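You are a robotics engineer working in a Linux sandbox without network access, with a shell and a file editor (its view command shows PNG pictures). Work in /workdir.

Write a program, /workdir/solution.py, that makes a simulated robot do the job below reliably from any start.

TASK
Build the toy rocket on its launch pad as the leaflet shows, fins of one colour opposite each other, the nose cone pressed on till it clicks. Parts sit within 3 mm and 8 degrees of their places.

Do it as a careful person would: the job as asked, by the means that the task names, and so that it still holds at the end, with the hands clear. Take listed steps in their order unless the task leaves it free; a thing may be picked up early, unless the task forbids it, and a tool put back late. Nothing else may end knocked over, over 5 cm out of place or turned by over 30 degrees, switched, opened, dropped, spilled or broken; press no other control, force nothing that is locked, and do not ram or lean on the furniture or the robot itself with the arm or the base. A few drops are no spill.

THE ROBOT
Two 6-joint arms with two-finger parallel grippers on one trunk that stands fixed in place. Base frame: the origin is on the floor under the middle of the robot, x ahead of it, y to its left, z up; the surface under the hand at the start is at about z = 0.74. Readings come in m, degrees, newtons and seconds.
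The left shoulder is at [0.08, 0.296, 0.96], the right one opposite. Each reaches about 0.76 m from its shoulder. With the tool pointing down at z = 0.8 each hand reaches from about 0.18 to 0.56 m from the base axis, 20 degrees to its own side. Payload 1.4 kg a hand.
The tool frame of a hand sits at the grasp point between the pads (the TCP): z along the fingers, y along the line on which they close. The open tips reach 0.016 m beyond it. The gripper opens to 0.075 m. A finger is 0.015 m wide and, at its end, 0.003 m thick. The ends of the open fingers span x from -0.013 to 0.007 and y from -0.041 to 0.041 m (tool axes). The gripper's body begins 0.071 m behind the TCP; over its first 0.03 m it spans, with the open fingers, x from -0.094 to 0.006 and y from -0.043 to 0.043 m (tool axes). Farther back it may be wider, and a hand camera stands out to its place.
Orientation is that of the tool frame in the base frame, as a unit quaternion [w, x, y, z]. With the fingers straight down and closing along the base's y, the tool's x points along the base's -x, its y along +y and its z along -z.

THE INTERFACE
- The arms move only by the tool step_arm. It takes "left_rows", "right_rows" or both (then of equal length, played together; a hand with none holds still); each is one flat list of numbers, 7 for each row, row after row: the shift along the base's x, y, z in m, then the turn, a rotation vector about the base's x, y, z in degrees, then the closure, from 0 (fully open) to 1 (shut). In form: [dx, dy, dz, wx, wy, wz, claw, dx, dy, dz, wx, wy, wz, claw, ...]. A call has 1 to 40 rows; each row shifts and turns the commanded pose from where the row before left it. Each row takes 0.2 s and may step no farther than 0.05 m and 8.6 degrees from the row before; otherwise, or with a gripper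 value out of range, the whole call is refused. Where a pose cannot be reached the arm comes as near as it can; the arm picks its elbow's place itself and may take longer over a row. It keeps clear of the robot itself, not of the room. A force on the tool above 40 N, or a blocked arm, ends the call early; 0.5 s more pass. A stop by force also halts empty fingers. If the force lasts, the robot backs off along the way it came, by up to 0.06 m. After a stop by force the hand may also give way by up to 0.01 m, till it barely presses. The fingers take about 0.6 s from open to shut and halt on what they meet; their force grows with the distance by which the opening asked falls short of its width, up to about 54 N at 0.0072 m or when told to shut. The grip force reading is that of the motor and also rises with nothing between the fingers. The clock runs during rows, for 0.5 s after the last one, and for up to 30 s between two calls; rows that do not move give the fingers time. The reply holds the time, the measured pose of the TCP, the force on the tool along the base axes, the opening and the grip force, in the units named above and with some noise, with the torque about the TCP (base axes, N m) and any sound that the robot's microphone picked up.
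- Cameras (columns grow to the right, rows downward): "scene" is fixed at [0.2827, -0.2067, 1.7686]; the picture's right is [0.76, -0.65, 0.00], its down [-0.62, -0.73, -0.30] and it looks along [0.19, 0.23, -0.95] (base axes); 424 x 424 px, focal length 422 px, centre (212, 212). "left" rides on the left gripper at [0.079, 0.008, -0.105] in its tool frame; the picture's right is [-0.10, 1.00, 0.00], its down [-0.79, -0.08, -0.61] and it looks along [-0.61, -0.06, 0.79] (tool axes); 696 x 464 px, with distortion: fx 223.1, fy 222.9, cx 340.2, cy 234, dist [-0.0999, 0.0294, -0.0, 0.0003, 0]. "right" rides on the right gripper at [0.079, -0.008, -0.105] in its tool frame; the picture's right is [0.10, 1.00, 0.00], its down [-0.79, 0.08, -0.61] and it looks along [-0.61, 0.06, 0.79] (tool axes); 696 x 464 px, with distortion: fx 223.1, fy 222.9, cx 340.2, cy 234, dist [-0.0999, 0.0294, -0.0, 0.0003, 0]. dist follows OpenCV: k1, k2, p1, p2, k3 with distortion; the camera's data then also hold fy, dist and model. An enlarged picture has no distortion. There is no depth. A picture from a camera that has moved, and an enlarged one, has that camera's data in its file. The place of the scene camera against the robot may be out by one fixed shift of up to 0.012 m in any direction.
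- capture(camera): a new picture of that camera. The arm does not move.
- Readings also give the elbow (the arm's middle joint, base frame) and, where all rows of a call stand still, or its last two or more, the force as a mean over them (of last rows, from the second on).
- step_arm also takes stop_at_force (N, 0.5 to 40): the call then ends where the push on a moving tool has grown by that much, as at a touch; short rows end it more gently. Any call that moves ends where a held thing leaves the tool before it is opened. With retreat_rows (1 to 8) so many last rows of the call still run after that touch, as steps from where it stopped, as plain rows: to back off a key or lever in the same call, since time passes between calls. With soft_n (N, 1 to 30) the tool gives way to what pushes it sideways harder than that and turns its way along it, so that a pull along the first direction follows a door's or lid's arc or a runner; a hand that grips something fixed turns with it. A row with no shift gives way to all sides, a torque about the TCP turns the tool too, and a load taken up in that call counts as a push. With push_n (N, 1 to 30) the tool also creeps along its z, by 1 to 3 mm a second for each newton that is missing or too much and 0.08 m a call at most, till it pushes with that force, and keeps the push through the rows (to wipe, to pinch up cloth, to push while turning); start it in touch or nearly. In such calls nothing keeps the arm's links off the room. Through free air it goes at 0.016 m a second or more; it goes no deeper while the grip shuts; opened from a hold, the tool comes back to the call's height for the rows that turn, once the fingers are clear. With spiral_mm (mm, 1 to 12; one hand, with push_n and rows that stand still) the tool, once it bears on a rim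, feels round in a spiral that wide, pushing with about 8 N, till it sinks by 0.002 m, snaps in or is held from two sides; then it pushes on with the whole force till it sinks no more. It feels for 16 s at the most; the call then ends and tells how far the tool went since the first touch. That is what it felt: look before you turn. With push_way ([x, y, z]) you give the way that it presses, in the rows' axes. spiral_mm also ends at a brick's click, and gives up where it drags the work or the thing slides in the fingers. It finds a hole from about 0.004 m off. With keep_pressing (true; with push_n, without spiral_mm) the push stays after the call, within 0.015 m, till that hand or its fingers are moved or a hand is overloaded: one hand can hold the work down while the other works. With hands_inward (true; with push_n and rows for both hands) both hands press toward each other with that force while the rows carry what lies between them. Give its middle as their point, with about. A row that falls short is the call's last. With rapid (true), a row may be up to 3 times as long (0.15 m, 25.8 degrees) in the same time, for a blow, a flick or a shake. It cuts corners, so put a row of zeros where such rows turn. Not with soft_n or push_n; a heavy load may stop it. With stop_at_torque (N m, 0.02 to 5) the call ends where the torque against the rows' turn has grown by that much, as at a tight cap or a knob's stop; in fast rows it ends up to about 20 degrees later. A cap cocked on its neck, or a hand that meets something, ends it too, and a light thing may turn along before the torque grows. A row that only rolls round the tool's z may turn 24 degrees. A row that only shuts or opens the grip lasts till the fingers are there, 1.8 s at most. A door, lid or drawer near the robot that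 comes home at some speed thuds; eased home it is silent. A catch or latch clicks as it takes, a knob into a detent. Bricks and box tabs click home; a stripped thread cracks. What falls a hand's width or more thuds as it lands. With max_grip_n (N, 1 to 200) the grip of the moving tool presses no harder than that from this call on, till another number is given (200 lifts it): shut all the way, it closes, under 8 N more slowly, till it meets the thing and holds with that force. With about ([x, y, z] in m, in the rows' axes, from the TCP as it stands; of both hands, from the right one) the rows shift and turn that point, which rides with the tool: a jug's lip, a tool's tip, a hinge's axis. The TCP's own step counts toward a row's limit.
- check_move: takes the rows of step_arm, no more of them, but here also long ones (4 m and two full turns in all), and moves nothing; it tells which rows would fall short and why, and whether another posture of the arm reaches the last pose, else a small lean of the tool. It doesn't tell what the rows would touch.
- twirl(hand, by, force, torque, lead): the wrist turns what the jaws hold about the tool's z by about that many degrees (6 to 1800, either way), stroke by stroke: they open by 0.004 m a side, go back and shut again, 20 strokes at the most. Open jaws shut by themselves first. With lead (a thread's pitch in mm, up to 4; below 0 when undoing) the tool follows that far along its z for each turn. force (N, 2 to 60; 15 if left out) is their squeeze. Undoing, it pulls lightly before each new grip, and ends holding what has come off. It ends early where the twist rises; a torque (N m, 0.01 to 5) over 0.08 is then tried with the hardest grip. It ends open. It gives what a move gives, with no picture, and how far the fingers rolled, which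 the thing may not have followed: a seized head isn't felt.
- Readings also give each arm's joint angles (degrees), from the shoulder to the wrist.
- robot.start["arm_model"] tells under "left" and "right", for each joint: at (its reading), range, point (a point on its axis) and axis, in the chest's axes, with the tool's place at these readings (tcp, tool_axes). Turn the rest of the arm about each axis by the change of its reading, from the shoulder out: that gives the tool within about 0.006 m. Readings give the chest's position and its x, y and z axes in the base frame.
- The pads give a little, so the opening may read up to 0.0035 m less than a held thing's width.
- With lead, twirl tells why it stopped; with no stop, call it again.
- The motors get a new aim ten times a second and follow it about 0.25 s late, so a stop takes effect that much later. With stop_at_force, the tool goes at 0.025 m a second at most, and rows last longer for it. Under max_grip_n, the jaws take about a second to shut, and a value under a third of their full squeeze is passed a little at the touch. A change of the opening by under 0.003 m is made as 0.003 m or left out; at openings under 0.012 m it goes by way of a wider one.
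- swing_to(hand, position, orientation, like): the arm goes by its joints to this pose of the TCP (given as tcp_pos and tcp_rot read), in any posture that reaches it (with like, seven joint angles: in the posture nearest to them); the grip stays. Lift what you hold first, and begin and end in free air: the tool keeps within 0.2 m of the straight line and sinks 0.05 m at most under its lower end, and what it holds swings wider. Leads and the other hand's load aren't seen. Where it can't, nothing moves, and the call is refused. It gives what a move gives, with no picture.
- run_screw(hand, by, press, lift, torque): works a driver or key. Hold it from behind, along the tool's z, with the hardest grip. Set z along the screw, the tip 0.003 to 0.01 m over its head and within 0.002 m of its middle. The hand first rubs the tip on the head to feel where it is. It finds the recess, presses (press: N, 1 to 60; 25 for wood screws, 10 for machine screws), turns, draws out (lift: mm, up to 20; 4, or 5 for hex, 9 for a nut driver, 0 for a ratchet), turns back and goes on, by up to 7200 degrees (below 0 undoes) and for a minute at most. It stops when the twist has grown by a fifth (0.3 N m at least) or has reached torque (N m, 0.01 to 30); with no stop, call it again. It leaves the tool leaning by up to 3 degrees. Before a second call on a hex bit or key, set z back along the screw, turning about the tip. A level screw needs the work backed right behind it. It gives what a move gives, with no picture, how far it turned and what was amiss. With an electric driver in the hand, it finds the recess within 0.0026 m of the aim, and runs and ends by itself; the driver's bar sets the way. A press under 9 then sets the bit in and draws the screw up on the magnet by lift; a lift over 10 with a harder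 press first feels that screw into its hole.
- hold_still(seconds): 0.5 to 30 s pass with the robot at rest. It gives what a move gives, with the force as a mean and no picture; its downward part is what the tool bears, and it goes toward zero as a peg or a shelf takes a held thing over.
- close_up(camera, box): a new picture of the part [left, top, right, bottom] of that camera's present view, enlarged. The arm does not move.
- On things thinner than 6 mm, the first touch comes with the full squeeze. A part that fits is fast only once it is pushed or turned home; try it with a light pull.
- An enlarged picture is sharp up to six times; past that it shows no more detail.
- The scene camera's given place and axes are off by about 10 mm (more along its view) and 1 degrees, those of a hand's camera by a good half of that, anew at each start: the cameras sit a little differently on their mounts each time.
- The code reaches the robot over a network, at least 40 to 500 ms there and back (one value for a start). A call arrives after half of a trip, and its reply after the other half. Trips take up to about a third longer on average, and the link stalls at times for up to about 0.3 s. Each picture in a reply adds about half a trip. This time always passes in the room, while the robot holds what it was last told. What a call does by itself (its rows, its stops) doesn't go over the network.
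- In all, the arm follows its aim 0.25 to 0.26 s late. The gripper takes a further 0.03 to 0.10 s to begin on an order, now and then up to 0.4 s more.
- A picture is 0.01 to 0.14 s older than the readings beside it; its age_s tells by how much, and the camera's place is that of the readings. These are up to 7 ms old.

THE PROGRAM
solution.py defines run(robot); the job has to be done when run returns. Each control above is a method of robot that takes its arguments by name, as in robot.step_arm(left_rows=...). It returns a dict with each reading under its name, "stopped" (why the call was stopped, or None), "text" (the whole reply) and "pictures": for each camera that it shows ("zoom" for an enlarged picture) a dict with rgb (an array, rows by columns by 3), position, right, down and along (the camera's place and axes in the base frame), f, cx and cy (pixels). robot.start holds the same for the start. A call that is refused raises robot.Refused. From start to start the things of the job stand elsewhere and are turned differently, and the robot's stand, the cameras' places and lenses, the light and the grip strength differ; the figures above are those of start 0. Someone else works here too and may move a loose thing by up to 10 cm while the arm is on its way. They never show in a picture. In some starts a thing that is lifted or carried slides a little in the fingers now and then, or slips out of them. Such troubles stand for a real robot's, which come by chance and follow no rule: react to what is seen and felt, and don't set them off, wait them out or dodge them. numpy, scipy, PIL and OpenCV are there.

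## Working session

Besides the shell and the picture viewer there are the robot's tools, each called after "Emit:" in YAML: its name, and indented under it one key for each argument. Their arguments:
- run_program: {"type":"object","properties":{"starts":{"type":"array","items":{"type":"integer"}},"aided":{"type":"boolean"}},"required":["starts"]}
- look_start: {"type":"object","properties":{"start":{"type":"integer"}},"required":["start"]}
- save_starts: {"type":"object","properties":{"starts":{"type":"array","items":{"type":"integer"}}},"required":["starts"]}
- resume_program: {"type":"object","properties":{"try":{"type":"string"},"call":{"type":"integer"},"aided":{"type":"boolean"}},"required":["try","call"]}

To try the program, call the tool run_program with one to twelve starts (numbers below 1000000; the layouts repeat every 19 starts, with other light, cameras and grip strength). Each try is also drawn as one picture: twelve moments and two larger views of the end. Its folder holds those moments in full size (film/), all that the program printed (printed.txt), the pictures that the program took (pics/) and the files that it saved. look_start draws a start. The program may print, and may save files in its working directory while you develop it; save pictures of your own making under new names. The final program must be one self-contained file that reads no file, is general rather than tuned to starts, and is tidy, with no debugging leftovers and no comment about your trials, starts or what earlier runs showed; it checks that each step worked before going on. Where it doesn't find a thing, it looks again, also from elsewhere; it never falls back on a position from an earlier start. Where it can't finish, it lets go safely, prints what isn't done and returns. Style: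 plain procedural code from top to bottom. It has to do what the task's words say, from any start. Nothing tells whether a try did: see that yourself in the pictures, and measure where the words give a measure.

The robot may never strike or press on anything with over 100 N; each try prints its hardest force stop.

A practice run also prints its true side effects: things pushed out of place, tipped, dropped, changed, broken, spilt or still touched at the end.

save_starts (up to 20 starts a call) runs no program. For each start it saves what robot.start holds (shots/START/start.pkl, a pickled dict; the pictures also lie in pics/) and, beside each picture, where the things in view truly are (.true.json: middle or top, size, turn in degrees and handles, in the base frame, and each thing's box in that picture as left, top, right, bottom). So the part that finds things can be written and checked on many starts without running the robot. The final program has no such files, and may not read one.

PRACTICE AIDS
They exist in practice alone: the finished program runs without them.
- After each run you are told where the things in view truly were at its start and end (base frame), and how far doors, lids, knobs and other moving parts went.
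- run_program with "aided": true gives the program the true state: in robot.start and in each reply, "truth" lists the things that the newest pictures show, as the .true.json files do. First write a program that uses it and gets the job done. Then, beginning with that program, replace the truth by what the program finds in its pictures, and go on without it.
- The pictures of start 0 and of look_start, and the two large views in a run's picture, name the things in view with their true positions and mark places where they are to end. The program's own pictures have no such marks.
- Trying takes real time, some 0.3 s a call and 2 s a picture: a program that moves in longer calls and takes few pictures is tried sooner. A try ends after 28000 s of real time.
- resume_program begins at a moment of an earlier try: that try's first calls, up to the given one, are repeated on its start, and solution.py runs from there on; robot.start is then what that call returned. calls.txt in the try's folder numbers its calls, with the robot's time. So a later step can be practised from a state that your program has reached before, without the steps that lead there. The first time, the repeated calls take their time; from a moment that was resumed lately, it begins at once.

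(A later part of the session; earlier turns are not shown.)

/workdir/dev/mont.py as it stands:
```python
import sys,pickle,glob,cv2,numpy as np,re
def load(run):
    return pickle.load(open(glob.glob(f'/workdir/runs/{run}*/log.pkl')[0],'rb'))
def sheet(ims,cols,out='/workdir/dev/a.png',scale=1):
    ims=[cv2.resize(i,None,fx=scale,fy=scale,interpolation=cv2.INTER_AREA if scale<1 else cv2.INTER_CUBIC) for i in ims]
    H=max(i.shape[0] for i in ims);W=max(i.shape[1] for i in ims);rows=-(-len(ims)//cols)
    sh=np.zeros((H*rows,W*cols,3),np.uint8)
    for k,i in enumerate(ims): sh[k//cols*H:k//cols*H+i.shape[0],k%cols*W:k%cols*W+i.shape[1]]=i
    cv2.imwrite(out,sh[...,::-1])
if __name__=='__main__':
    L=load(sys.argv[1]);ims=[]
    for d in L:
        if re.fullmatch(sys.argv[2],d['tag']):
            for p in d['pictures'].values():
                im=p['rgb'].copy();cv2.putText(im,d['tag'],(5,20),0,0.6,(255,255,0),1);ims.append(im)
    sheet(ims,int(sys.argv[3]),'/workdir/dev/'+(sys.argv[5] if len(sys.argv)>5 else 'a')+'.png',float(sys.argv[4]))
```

```bash
cd /workdir; grep -v -E "search|travel|fingers" runs/010_start0/out.txt | cut -c1-230 | tail -62; for s in 2 9; do echo == $s; grep -E "off |seen |>>|hub down|hub on" runs/010_start$s/out.txt | cut -c1-250; done; cat > dev/v.py <<'E'
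import sys,glob,cv2
sys.path.insert(0,'/workdir/dev')
from mont import sheet
d=glob.glob('/workdir/runs/%s*'%sys.argv[1])[0];F=sorted(glob.glob(d+'/v/*.jpg'));N=[]
for a in sys.argv[4:]:
    if ':' in a:
        i,j=a.split(':');i=int(i);N+=F[i-(i>0):(int(j) if j else None)]
    else:N.append(F[int(a)-(int(a)>0)])
sheet([cv2.imread(f)[...,::-1] for f in N],int(sys.argv[2]),scale=float(sys.argv[3]))
E
python3 dev/v.py 010_start0 3 0.8 -12:
```

```text
[108|55]     blue fin 1 [ 0.432 -0.103  0.773] err [ 0.5  7.5 -2. ] tilt 0.592 0 yaw 179 178 n 0
[108|55]     yellow fin 2 [ 0.431 -0.139  0.773] err [ 1.4  6.6 -2. ] tilt 0.348 0 yaw 179 178 n 0
[108|55]     blue fin 2 [ 0.43  -0.176  0.774] err [ 2.5  5.8 -1.2] tilt 1.82 0 yaw -180 178 n 0
[108|55]     left [ 0.1  0.1  0.6  0.5  2.6 -0.3] [ 1.7 -0.1 -0.8] [ 0.005 -0.45   0.081] slack [-0.361 -1.064 -0.88  -1.072 -0.821 -0.678  0.395  1.072  0.832  0.569  0.678  0.6  ]
[108|55]     right [ 1.7 -0.4 -0.5 -0.2  1.9 -2.2] [ 0.267 -0.026 -0.075] [-0.55   1.018 -0.096] slack [-0.2 -0.9 -1.4 -0.7 -0.5 -0.6  0.4  1.1  0.9  0.8  0.6  0.7]
[108|55]     floor 45.5 far 0.59710246 cpu 16.1
[109|55]   >> step_arm {} None ["left joints allow a turn about the tool's z of: [110.0, -140.0]"]
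[110|55]   >> step_arm {'max_grip_n': 30} None ["right joints allow a turn about the tool's z of: [140.0, -100.0]"]
[111|55]   >> step_arm {} None ["right joints allow a turn about the tool's z of: [80.0, -160.0]"]
[112|56] spot yellow fin 1 right 0.874 [ 1.8 -0.5  4.7 -0.2  2.   0.4]
[113|56]   >> step_arm {} None ["right joints allow a turn about the tool's z of: [80.0, -160.0]"]
[114|57] spot yellow fin 1 right 0.893 [ 0.5 -2.5 -0.3 -0.1  1.6 -0.1]
[115|57]   >> step_arm {} None ["right joints allow a turn about the tool's z of: [80.0, -160.0]"]
[116|57]   >> step_arm {} None ["right joints allow a turn about the tool's z of: [80.0, -160.0]"]
[117|57]   >> step_arm {} None ["right joints allow a turn about the tool's z of: [80.0, -160.0]"]
[117|57] at grip yellow fin 1 [ 0.658 -0.62   0.759]
[118|57]   >> step_arm {} None ["right joints allow a turn about the tool's z of: [80.0, -160.0]"]
[119|57]   >> step_arm {'max_grip_n': 30} None ["right joints allow a turn about the tool's z of: [80.0, -160.0]"]
[119|57] width 3.2 33.3
[120|57]   >> step_arm {} None ["right joints allow a turn about the tool's z of: [80.0, -160.0]"]
[121|58] held yellow fin 1 0.731 [-1.6  1.4  2.1  0.  -1.6  0.1]
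[122|58]   >> step_arm {} None ["right joints allow a turn about the tool's z of: [120.0, -120.0]"]
[123|58]   >> step_arm {'max_grip_n': 30} None ["left joints allow a turn about the tool's z of: [110.0, -140.0]"]
[123|58] look from left 0.667
[124|58]   >> step_arm {} None ["left joints allow a turn about the tool's z of: [100.0, -140.0]"]
[125|59]   seat hub left 0.855 [-1.9 -3.  -2.2  0.   0.  -0.7]
[126|60]   seat hub right 0.482 [-0.4  6.4  7.1  0.6 -0.2  0.9]
[126|60]   part 0.484 [ 0.1  0.6  0.8  1.3 -1.3  0.3]
[126|60] off [-1.6  1.9  8.5  0.1  0.9 -0.1]
[127|60]   >> step_arm {} None ["right joints allow a turn about the tool's z of: [110.0, -120.0]"]
[128|60]   >> step_arm {} None ["right joints allow a turn about the tool's z of: [120.0, -120.0]"]
[129|60]   >> step_arm {} None ["right joints allow a turn about the tool's z of: [120.0, -120.0]"]
[130|60]   >> step_arm {} None ["right joints allow a turn about the tool's z of: [120.0, -120.0]"]
[131|60]   >> step_arm {} None ["right joints allow a turn about the tool's z of: [120.0, -120.0]"]
[132|60]   >> step_arm {} None ["right joints allow a turn about the tool's z of: [120.0, -120.0]"]
[132|60] off [-1.4 -0.3  5.6 -0.   0.3 -0.1]
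[133|61]   seat hub left 0.788 [-1.8 -1.9  0.1 -0.4  0.2 -0.4]
[134|62]   seat hub right 0.906 [ 2.2  1.4  3.3  0.3 -0.1  0.5]
[134|62]   part 0.697 [ 0.523 -0.349 -1.03  -0.038 -0.408 -0.779]
[134|62] seen [-0.74 -0.49  0.18  0.24  0.49 -0.76]
[135|62]   >> step_arm {} None ["right joints allow a turn about the tool's z of: [120.0, -120.0]"]
[136|62]   >> step_arm {} None ["right joints allow a turn about the tool's z of: [120.0, -120.0]"]
[136|62] off [-0.2 -0.7  4.1 -0.  -0.   0.1]
[137|63]   seat hub left 0.791 [-1.9 -1.5 -1.9 -0.2  0.2 -0.5]
[138|64]   seat hub right 0.913 [ 3.  -0.4  1.9  0.2 -0.2  0.3]
[138|64]   part 0.762 [ 0.015 -0.056  0.039 -0.013 -0.017 -0.036]
[138|64] seen [ 0.3 -2.9  3.2 -0.  -0.2  0.4]
[139|64]   >> step_arm {'push_n': 10, 'spiral_mm': 3, 'push_way': [0, 0, -1]} None ["right joints allow a turn about the tool's z of: [120.0, -120.0]", 'the right tool went since the first touch: [0.0001, 0.0, -0.0006]']
[139|64] off [-3.8 -2.2 -0.8 -0.2  2.5 -0.5] 201 [-5.8, -4.1, 8.1]
[141|66]     hub [0.461 0.06  0.793] err [-1.   5.3 -3.3] tilt 0.564 0 yaw 42.4 -139 n 7
[141|66]     holder [ 0.429 -0.123  0.756] err [-0.   3.9 -0.1] tilt 1.9 0 yaw -0.3 -92 n 0
[141|66]     pad [0.459 0.064 0.788] err [-1.9  8.7 -2.6] tilt 0.675 0 yaw -14.4 -117 n 2
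[141|66]     tube [0.499 0.373 0.791] err [-6.5  9.4 -4.9] tilt 1.07 0 yaw -0.416 -22 n 2
[141|66]     cone [0.324 0.313 0.768] err [-11.3  10.3  -1.3] tilt 102 103 yaw -38.8 -82 n 2
[141|66]     yellow fin 1 [0.431 0.036 0.836] err [-1.   3.3  0.8] tilt 0.762 3 yaw -137 -139 n 0
[141|66]     blue fin 1 [ 0.432 -0.103  0.773] err [ 0.5  6.5 -2. ] tilt 0.592 0 yaw 179 178 n 0
[141|66]     yellow fin 2 [ 0.431 -0.139  0.773] err [ 1.4  5.6 -2. ] tilt 0.348 0 yaw 179 178 n 0
[141|66]     blue fin 2 [ 0.43  -0.176  0.774] err [ 2.5  4.8 -1.2] tilt 1.82 0 yaw -180 178 n 0
[141|66]     left [-0.1  0.4  0.2  0.7  2.5 -0.3] [ 1.8 -0.1 -0.8] [-0.127 -0.353  0.129] slack [-0.368 -1.025 -0.88  -1.116 -0.819 -0.625  0.423  1.015  0.86   0.667  0.571  0.57 ]
[141|66]     right [ 1.3  1.2 -1.4 -0.   1.7 -2.6] [ 0.612 -0.059 -0.367] [-0.485  0.539 -0.083] slack [-0.3 -1.  -1.3 -0.6 -0.5 -0.7  0.4  1.2  0.8  1.   0.6  0.8]
[141|66]     floor 44.9 far 0.59710246 cpu 18.1
[141|66] END 245 18.1
== 2
[1|0]   >> step_arm {} None ["right joints allow a turn about the tool's z of: [150.0, -110.0]"]
[2|0]   >> step_arm {} None ["left joints allow a turn about the tool's z of: [110.0, -150.0]"]
[3|0]   >> step_arm {} None ["left joints allow a turn about the tool's z of: [130.0, -120.0]"]
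[15|11]   >> step_arm {} None ["left joints allow a turn about the tool's z of: [110.0, -140.0]"]
[25|20]   >> step_arm {} None ["left joints allow a turn about the tool's z of: [70.0, -180.0]"]
[33|27]   >> step_arm {} None ["left joints allow a turn about the tool's z of: [150.0, -90.0]"]
[36|29]   >> step_arm {} None ["left joints allow a turn about the tool's z of: [100.0, -150.0]"]
[37|29]   >> step_arm {} None ["right joints allow a turn about the tool's z of: [120.0, -130.0]"]
[42|33]   >> step_arm {} None ["right joints allow a turn about the tool's z of: [140.0, -110.0]"]
[46|36]   >> step_arm {} None ["right joints allow a turn about the tool's z of: [170.0, -70.0]"]
[51|40]   >> step_arm {} None ["right joints allow a turn about the tool's z of: [140.0, -110.0]"]
[52|40]   >> step_arm {'max_grip_n': 30} None ["right joints allow a turn about the tool's z of: [140.0, -110.0]"]
[53|40]   >> step_arm {} None ["right joints allow a turn about the tool's z of: [120.0, -120.0]"]
[55|41]   >> step_arm {} None ["right joints allow a turn about the tool's z of: [120.0, -120.0]"]
[56|41]   >> step_arm {} None ["right joints allow a turn about the tool's z of: [120.0, -120.0]"]
[57|41]   >> step_arm {} None ["right joints allow a turn about the tool's z of: [120.0, -120.0]"]
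[59|42]   >> step_arm {} None ["right joints allow a turn about the tool's z of: [120.0, -120.0]"]
[60|42]   >> step_arm {} None ["right joints allow a turn about the tool's z of: [120.0, -120.0]"]
[61|42]   >> step_arm {} None ["right joints allow a turn about the tool's z of: [120.0, -120.0]"]
[62|42]   >> step_arm {} None ["right joints allow a turn about the tool's z of: [120.0, -120.0]"]
[63|42]   >> step_arm {} None ["right joints allow a turn about the tool's z of: [120.0, -120.0]"]
[64|42]   >> step_arm {} None ["right joints allow a turn about the tool's z of: [120.0, -120.0]"]
[65|42]   >> step_arm {} None ["right joints allow a turn about the tool's z of: [120.0, -120.0]"]
[66|42]   >> step_arm {'max_grip_n': 200} None ["right joints allow a turn about the tool's z of: [120.0, -120.0]"]
[67|42]   >> step_arm {} None ["right joints allow a turn about the tool's z of: [120.0, -120.0]"]
[69|43]   >> step_arm {} None ["right joints allow a turn about the tool's z of: [120.0, -110.0]"]
[71|44]   >> step_arm {} None ["right joints allow a turn about the tool's z of: [120.0, -110.0]"]
[72|44]   >> step_arm {} None ["right joints allow a turn about the tool's z of: [120.0, -110.0]"]
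[73|44]   >> step_arm {'max_grip_n': 30} None ["right joints allow a turn about the tool's z of: [120.0, -110.0]"]
[74|44]   >> step_arm {} None ["right joints allow a turn about the tool's z of: [130.0, -110.0]"]
[76|45]   >> step_arm {'max_grip_n': 30} None ["right joints allow a turn about the tool's z of: [130.0, -110.0]"]
[77|45]   >> step_arm {} None ["right joints allow a turn about the tool's z of: [90.0, -150.0]"]
[79|46]   >> step_arm {} None ["right joints allow a turn about the tool's z of: [90.0, -150.0]"]
[81|47]   >> step_arm {} None ["right joints allow a turn about the tool's z of: [90.0, -140.0]"]
[82|47]   >> step_arm {} None ["right joints allow a turn about the tool's z of: [90.0, -140.0]"]
[83|47]   >> step_arm {'max_grip_n': 30} None ["right joints allow a turn about the tool's z of: [90.0, -140.0]"]
[84|47]   >> step_arm {} None ["right joints allow a turn about the tool's z of: [90.0, -140.0]"]
[86|48]   >> step_arm {} None ["right joints allow a turn about the tool's z of: [120.0, -120.0]"]
[88|49]   >> step_arm {} None ["right joints allow a turn about the tool's z of: [120.0, -120.0]"]
[89|49]   >> step_arm {} None ["right joints allow a turn about the tool's z of: [120.0, -120.0]"]
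[90|49]   >> step_arm {} None ["right joints allow a turn about the tool's z of: [120.0, -120.0]"]
[91|49]   >> step_arm {} None ["right joints allow a turn about the tool's z of: [120.0, -120.0]"]
[92|49]   >> step_arm {} None ["right joints allow a turn about the tool's z of: [120.0, -120.0]"]
[93|49]   >> step_arm {} None ["right joints allow a turn about the tool's z of: [120.0, -120.0]"]
[94|49]   >> step_arm {} None ["right joints allow a turn about the tool's z of: [120.0, -120.0]"]
[94|49] hub down 0.01 [ 0.415 -0.424  0.495  0.027 -0.025 -0.079] [1.0, 0.1, 1.8]
[95|49]   >> step_arm {} None ["right joints allow a turn about the tool's z of: [120.0, -120.0]"]
[95|49] hub down 0.03 [-0.1  1.   1.4 -0.1  0.   0.1] [0.5, 0.9, 1.7]
[96|49]   >> step_arm {} None ["right joints allow a turn about the tool's z of: [120.0, -120.0]"]
[96|49] hub down 0.072 [ 1.3 -0.1  0.1  0.   0.  -0.1] [0.2, -0.4, 3.2]
[97|49]   >> step_arm {} None ["right joints allow a turn about the tool's z of: [120.0, -120.0]"]
[98|49]   >> step_arm {'max_grip_n': 30} None ["right joints allow a turn about the tool's z of: [120.0, -120.0]"]
[99|49]   >> step_arm {} None ["right joints allow a turn about the tool's z of: [120.0, -120.0]"]
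[100|50] hub on pad [-0.4 -0.9 13.3]
[101|50]   >> step_arm {} None ["right joints allow a turn about the tool's z of: [160.0, -80.0]"]
[103|51]   >> step_arm {'max_grip_n': 30} None ["right joints allow a turn about the tool's z of: [160.0, -80.0]"]
[104|51]   >> step_arm {} None ["right joints allow a turn about the tool's z of: [90.0, -150.0]"]
[106|52]   >> step_arm {} None ["right joints allow a turn about the tool's z of: [100.0, -150.0]"]
[108|53]   >> step_arm {} None ["right joints allow a turn about the tool's z of: [100.0, -140.0]"]
[109|53]   >> step_arm {} None ["right joints allow a turn about the tool's z of: [100.0, -150.0]"]
[110|53]   >> step_arm {'max_grip_n': 30} None ["right joints allow a turn about the tool's z of: [100.0, -150.0]"]
[111|53]   >> step_arm {} None ["right joints allow a turn about the tool's z of: [100.0, -150.0]"]
[113|54]   >> step_arm {} None ["right joints allow a turn about the tool's z of: [120.0, -120.0]"]
[114|54]   >> step_arm {'max_grip_n': 30} None ["left joints allow a turn about the tool's z of: [100.0, -150.0]"]
[115|54]   >> step_arm {} None ["left joints allow a turn about the tool's z of: [100.0, -130.0]"]
[117|56] off [ 3.   1.  14.8 -0.4  0.2  0.2]
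[118|56]   >> step_arm {} None ["right joints allow a turn about the tool's z of: [120.0, -50.0]"]
[119|56]   >> step_arm {} None ["right joints allow a turn about the tool's z of: [120.0, -50.0]"]
[120|56]   >> step_arm {} None ["right joints allow a turn about the tool's z of: [120.0, -60.0]"]
[120|56] off [-0.2  0.8  3.7 -0.1  0.  -0.2]
[122|58] seen [ 0.  -0.6  3.2 -0.1 -0.   0. ]
[123|58]   >> step_arm {} None ["right joints allow a turn about the tool's z of: [120.0, -120.0]"]
[124|58]   >> step_arm {} None ["right joints allow a turn about the tool's z of: [120.0, -60.0]"]
[125|58]   >> step_arm {} None ["right joints allow a turn about the tool's z of: [120.0, -120.0]"]
[125|58] off [-0.8 -0.3  3.9 -0.1  0.1 -0. ]
[127|60] seen [-0.1 -0.4  3.4 -0.   0.   0. ]
[128|60]   >> step_arm {'push_n': 10, 'spiral_mm': 3, 'push_way': [0, 0, -1]} None ["right joints allow a turn about the tool's z of: [120.0, -50.0]", 'the right tool went since the first touch: [0.0001, 0.0002, -0.0011]']
[128|60] off [-3.9  1.4 -1.6 -0.   4.2 -0.2] 194 [-4.0, -2.4, 7.6]
== 9
[1|0]   >> step_arm {} None ["left joints allow a turn about the tool's z of: [110.0, -150.0]", 'head pan, tilt: [20.3, 60.3]']
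[2|0]   >> step_arm {} None ["right joints allow a turn about the tool's z of: [150.0, -110.0]", 'head pan, tilt: [20.3, 60.3]']
[3|0]   >> step_arm {} None ["left joints allow a turn about the tool's z of: [130.0, -120.0]", 'head pan, tilt: [20.3, 60.3]']
[10|6]   >> step_arm {} None ["left joints allow a turn about the tool's z of: [110.0, -140.0]", 'head pan, tilt: [20.3, 60.3]']
[21|16]   >> step_arm {} None ["left joints allow a turn about the tool's z of: [70.0, -170.0]", 'head pan, tilt: [20.3, 60.3]']
[28|22]   >> step_arm {} None ["left joints allow a turn about the tool's z of: [110.0, -140.0]", 'head pan, tilt: [20.3, 60.3]']
[29|22]   >> step_arm {} None ["right joints allow a turn about the tool's z of: [120.0, -130.0]", 'head pan, tilt: [20.3, 60.3]']
[34|26]   >> step_arm {} None ["right joints allow a turn about the tool's z of: [140.0, -110.0]", 'head pan, tilt: [20.3, 60.3]']
[46|37]   >> step_arm {} None ["right joints allow a turn about the tool's z of: [180.0, -70.0]", 'head pan, tilt: [20.3, 60.3]']
[50|40]   >> step_arm {} None ["right joints allow a turn about the tool's z of: [140.0, -110.0]", 'head pan, tilt: [20.3, 60.3]']
[51|40]   >> step_arm {'max_grip_n': 30} None ["left joints allow a turn about the tool's z of: [110.0, -140.0]", 'head pan, tilt: [20.3, 60.3]']
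[52|40]   >> step_arm {} None ["left joints allow a turn about the tool's z of: [120.0, -110.0]", 'head pan, tilt: [20.3, 60.3]']
[54|41]   >> step_arm {} None ["left joints allow a turn about the tool's z of: [120.0, -110.0]", 'head pan, tilt: [20.3, 60.3]']
[56|42]   >> step_arm {} None ["left joints allow a turn about the tool's z of: [120.0, -110.0]", 'head pan, tilt: [20.3, 60.3]']
[57|42]   >> step_arm {} None ["left joints allow a turn about the tool's z of: [120.0, -110.0]", 'head pan, tilt: [20.3, 60.3]']
[58|42]   >> step_arm {} None ["left joints allow a turn about the tool's z of: [120.0, -110.0]", 'head pan, tilt: [20.3, 60.3]']
[59|42]   >> step_arm {} None ["left joints allow a turn about the tool's z of: [120.0, -110.0]", 'head pan, tilt: [20.3, 60.3]']
[60|42]   >> step_arm {'max_grip_n': 200} None ["left joints allow a turn about the tool's z of: [120.0, -110.0]", 'head pan, tilt: [20.3, 60.3]']
[61|42]   >> step_arm {} None ["left joints allow a turn about the tool's z of: [120.0, -110.0]", 'head pan, tilt: [20.3, 60.3]']
[63|43]   >> step_arm {} None ["left joints allow a turn about the tool's z of: [120.0, -120.0]", 'head pan, tilt: [20.3, 60.3]']
[65|44]   >> step_arm {} None ["left joints allow a turn about the tool's z of: [120.0, -120.0]", 'head pan, tilt: [20.3, 60.3]']
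[66|44]   >> step_arm {} None ["left joints allow a turn about the tool's z of: [120.0, -120.0]", 'head pan, tilt: [20.3, 60.3]']
[67|44]   >> step_arm {'max_grip_n': 30} None ["left joints allow a turn about the tool's z of: [120.0, -120.0]", 'head pan, tilt: [20.3, 60.3]']
[68|44]   >> step_arm {} None ["left joints allow a turn about the tool's z of: [120.0, -120.0]", 'head pan, tilt: [20.3, 60.3]']
[70|45]   >> step_arm {'max_grip_n': 30} None ["left joints allow a turn about the tool's z of: [120.0, -120.0]", 'head pan, tilt: [20.3, 60.3]']
[71|45]   >> step_arm {} None ["left joints allow a turn about the tool's z of: [60.0, -190.0]", 'head pan, tilt: [20.3, 60.3]']
[73|46]   >> step_arm {} None ["left joints allow a turn about the tool's z of: [40.0, -180.0]", 'head pan, tilt: [20.3, 60.3]']
[74|46]   >> step_arm {} None ["left joints allow a turn about the tool's z of: [60.0, -180.0]", 'head pan, tilt: [20.3, 60.3]']
[75|46]   >> step_arm {} None ["left joints allow a turn about the tool's z of: [40.0, -180.0]", 'head pan, tilt: [20.3, 60.3]']
[77|47]   >> step_arm {} None ["left joints allow a turn about the tool's z of: [30.0, -180.0]", 'head pan, tilt: [20.3, 60.3]']
[78|47]   >> step_arm {} None ["left joints allow a turn about the tool's z of: [40.0, -180.0]", 'head pan, tilt: [20.3, 60.3]']
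[79|47]   >> step_arm {} None ["left joints allow a turn about the tool's z of: [50.0, -180.0]", 'head pan, tilt: [20.3, 60.3]']
[80|47]   >> step_arm {} None ["left joints allow a turn about the tool's z of: [40.0, -180.0]", 'head pan, tilt: [20.3, 60.3]']
[81|47]   >> step_arm {} None ["left joints allow a turn about the tool's z of: [40.0, -180.0]", 'head pan, tilt: [20.3, 60.3]']
[82|47]   >> step_arm {} None ["left joints allow a turn about the tool's z of: [40.0, -180.0]", 'head pan, tilt: [20.3, 60.3]']
[83|47]   >> step_arm {'max_grip_n': 30} None ["left joints allow a turn about the tool's z of: [60.0, -180.0]", 'head pan, tilt: [20.3, 60.3]']
[84|47]   >> step_arm {} None ["left joints allow a turn about the tool's z of: [70.0, -180.0]", 'head pan, tilt: [20.3, 60.3]']
[86|48]   >> step_arm {} None ["left joints allow a turn about the tool's z of: [120.0, -120.0]", 'head pan, tilt: [20.3, 60.3]']
[88|49]   >> step_arm {} None ["left joints allow a turn about the tool's z of: [120.0, -120.0]", 'head pan, tilt: [20.3, 60.3]']
[89|49]   >> step_arm {} None ["left joints allow a turn about the tool's z of: [120.0, -120.0]", 'head pan, tilt: [20.3, 60.3]']
[90|49]   >> step_arm {} None ["left joints allow a turn about the tool's z of: [120.0, -120.0]", 'head pan, tilt: [20.3, 60.3]']
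[91|49]   >> step_arm {} None ["left joints allow a turn about the tool's z of: [120.0, -120.0]", 'head pan, tilt: [20.3, 60.3]']
[92|49]   >> step_arm {} None ["left joints allow a turn about the tool's z of: [120.0, -120.0]", 'head pan, tilt: [20.3, 60.3]']
[93|49]   >> step_arm {} None ["left joints allow a turn about the tool's z of: [120.0, -120.0]", 'head pan, tilt: [20.3, 60.3]']
[94|49]   >> step_arm {} None ["left joints allow a turn about the tool's z of: [120.0, -120.0]", 'head pan, tilt: [20.3, 60.3]']
[94|49] hub down 0.01 [ 0.043 -0.44  -0.443 -0.377 -0.03  -0.125] [0.1, 0.2, 0.1]
[95|49]   >> step_arm {} None ["left joints allow a turn about the tool's z of: [120.0, -120.0]", 'head pan, tilt: [20.3, 60.3]']
[95|49] hub down 0.03 [-1.164 -0.978 -1.105 -0.043  0.116 -0.034] [-0.2, -0.5, 1.1]
[96|49]   >> step_arm {} None ["left joints allow a turn about the tool's z of: [120.0, -120.0]", 'head pan, tilt: [20.3, 60.3]']
[96|49] hub down 0.072 [-0.1  0.7 -1.3 -0.3  0.2  0. ] [1.6, 0.0, 1.1]
[97|49]   >> step_arm {} None ["left joints allow a turn about the tool's z of: [120.0, -120.0]", 'head pan, tilt: [20.3, 60.3]']
[98|49]   >> step_arm {'max_grip_n': 30} None ["left joints allow a turn about the tool's z of: [120.0, -120.0]", 'head pan, tilt: [20.3, 60.3]']
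[99|49]   >> step_arm {} None ["left joints allow a turn about the tool's z of: [120.0, -120.0]", 'head pan, tilt: [20.3, 60.3]']
[100|50] hub on pad [ 0.9  0.2 14.6]
[101|50]   >> step_arm {} None ["right joints allow a turn about the tool's z of: [130.0, -110.0]", 'head pan, tilt: [20.3, 60.3]']
[103|51]   >> step_arm {} None ["left joints allow a turn about the tool's z of: [110.0, -140.0]", 'head pan, tilt: [20.3, 60.3]']
[104|51]   >> step_arm {'max_grip_n': 30} None ["right joints allow a turn about the tool's z of: [130.0, -110.0]", 'head pan, tilt: [20.3, 60.3]']
[105|51]   >> step_arm {} None ["right joints allow a turn about the tool's z of: [70.0, -170.0]", 'head pan, tilt: [20.3, 60.3]']
[107|52]   >> step_arm {} None ["right joints allow a turn about the tool's z of: [70.0, -170.0]", 'head pan, tilt: [20.3, 60.3]']
[109|53]   >> step_arm {} None ["right joints allow a turn about the tool's z of: [70.0, -170.0]", 'head pan, tilt: [20.3, 60.3]']
[110|53]   >> step_arm {} None ["right joints allow a turn about the tool's z of: [70.0, -170.0]", 'head pan, tilt: [20.3, 60.3]']
[111|53]   >> step_arm {'max_grip_n': 30} None ["right joints allow a turn about the tool's z of: [70.0, -170.0]", 'head pan, tilt: [20.3, 60.3]']
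[112|53]   >> step_arm {} None ["right joints allow a turn about the tool's z of: [70.0, -170.0]", 'head pan, tilt: [20.3, 60.3]']
[114|54]   >> step_arm {} None ["right joints allow a turn about the tool's z of: [120.0, -120.0]", 'head pan, tilt: [20.3, 60.3]']
[115|54]   >> step_arm {'max_grip_n': 30} None ["left joints allow a turn about the tool's z of: [110.0, -140.0]", 'head pan, tilt: [20.3, 60.3]']
[116|54]   >> step_arm {} None ["left joints allow a turn about the tool's z of: [120.0, -130.0]", 'head pan, tilt: [20.3, 60.3]']
[118|56] off [-0.8 10.  12.3  0.4  0.   0.1]
[119|56]   >> step_arm {} None ["right joints allow a turn about the tool's z of: [120.0, -40.0]", 'head pan, tilt: [20.3, 60.3]']
[120|56]   >> step_arm {} None ["right joints allow a turn about the tool's z of: [120.0, -50.0]", 'head pan, tilt: [20.3, 60.3]']
[121|56]   >> step_arm {} None ["right joints allow a turn about the tool's z of: [120.0, -40.0]", 'head pan, tilt: [20.3, 60.3]']
[122|56]   >> step_arm {} None ["right joints allow a turn about the tool's z of: [120.0, -50.0]", 'head pan, tilt: [20.3, 60.3]']
[123|56]   >> step_arm {} None ["right joints allow a turn about the tool's z of: [120.0, -50.0]", 'head pan, tilt: [20.3, 60.3]']
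[124|56]   >> step_arm {} None ["right joints allow a turn about the tool's z of: [120.0, -50.0]", 'head pan, tilt: [20.3, 60.3]']
[124|56] off [ 1.4  0.6  1.8  0.1 -0.3 -0. ]
[126|58] seen [12.7  4.9  4.3 -0.5 -0.7  0. ]
[127|58]   >> step_arm {} None ["right joints allow a turn about the tool's z of: [120.0, -30.0]", 'head pan, tilt: [20.3, 60.3]']
[128|58]   >> step_arm {} None ["right joints allow a turn about the tool's z of: [120.0, -40.0]", 'head pan, tilt: [20.3, 60.3]']
[129|58]   >> step_arm {} None ["right joints allow a turn about the tool's z of: [120.0, -30.0]", 'head pan, tilt: [20.3, 60.3]']
[130|58]   >> step_arm {} None ["right joints allow a turn about the tool's z of: [120.0, -40.0]", 'head pan, tilt: [20.3, 60.3]']
[131|58]   >> step_arm {} None ["right joints allow a turn about the tool's z of: [120.0, -30.0]", 'head pan, tilt: [20.3, 60.3]']
[132|58]   >> step_arm {} None ["right joints allow a turn about the tool's z of: [120.0, -40.0]", 'head pan, tilt: [20.3, 60.3]']
[132|58] off [ 6.   2.1  3.1  0.2 -1.3 -0.2]
[134|60] seen [ 7.   2.7  3.4 -0.1 -1.5 -0.3]
[135|60]   >> step_arm {'push_n': 10, 'spiral_mm': 3, 'push_way': [0, 0, -1]} None ["right joints allow a turn about the tool's z of: [120.0, -40.0]", 'the right tool went since the first touch: [0.0001, 0.0001, -0.0012]', 'head pan, tilt: [20.3, 60.
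[135|60] off [ 4.5  2.2  3.5 -0.4  1.8 -0.2] 232 [-4.4, -6.8, 8.1]
```

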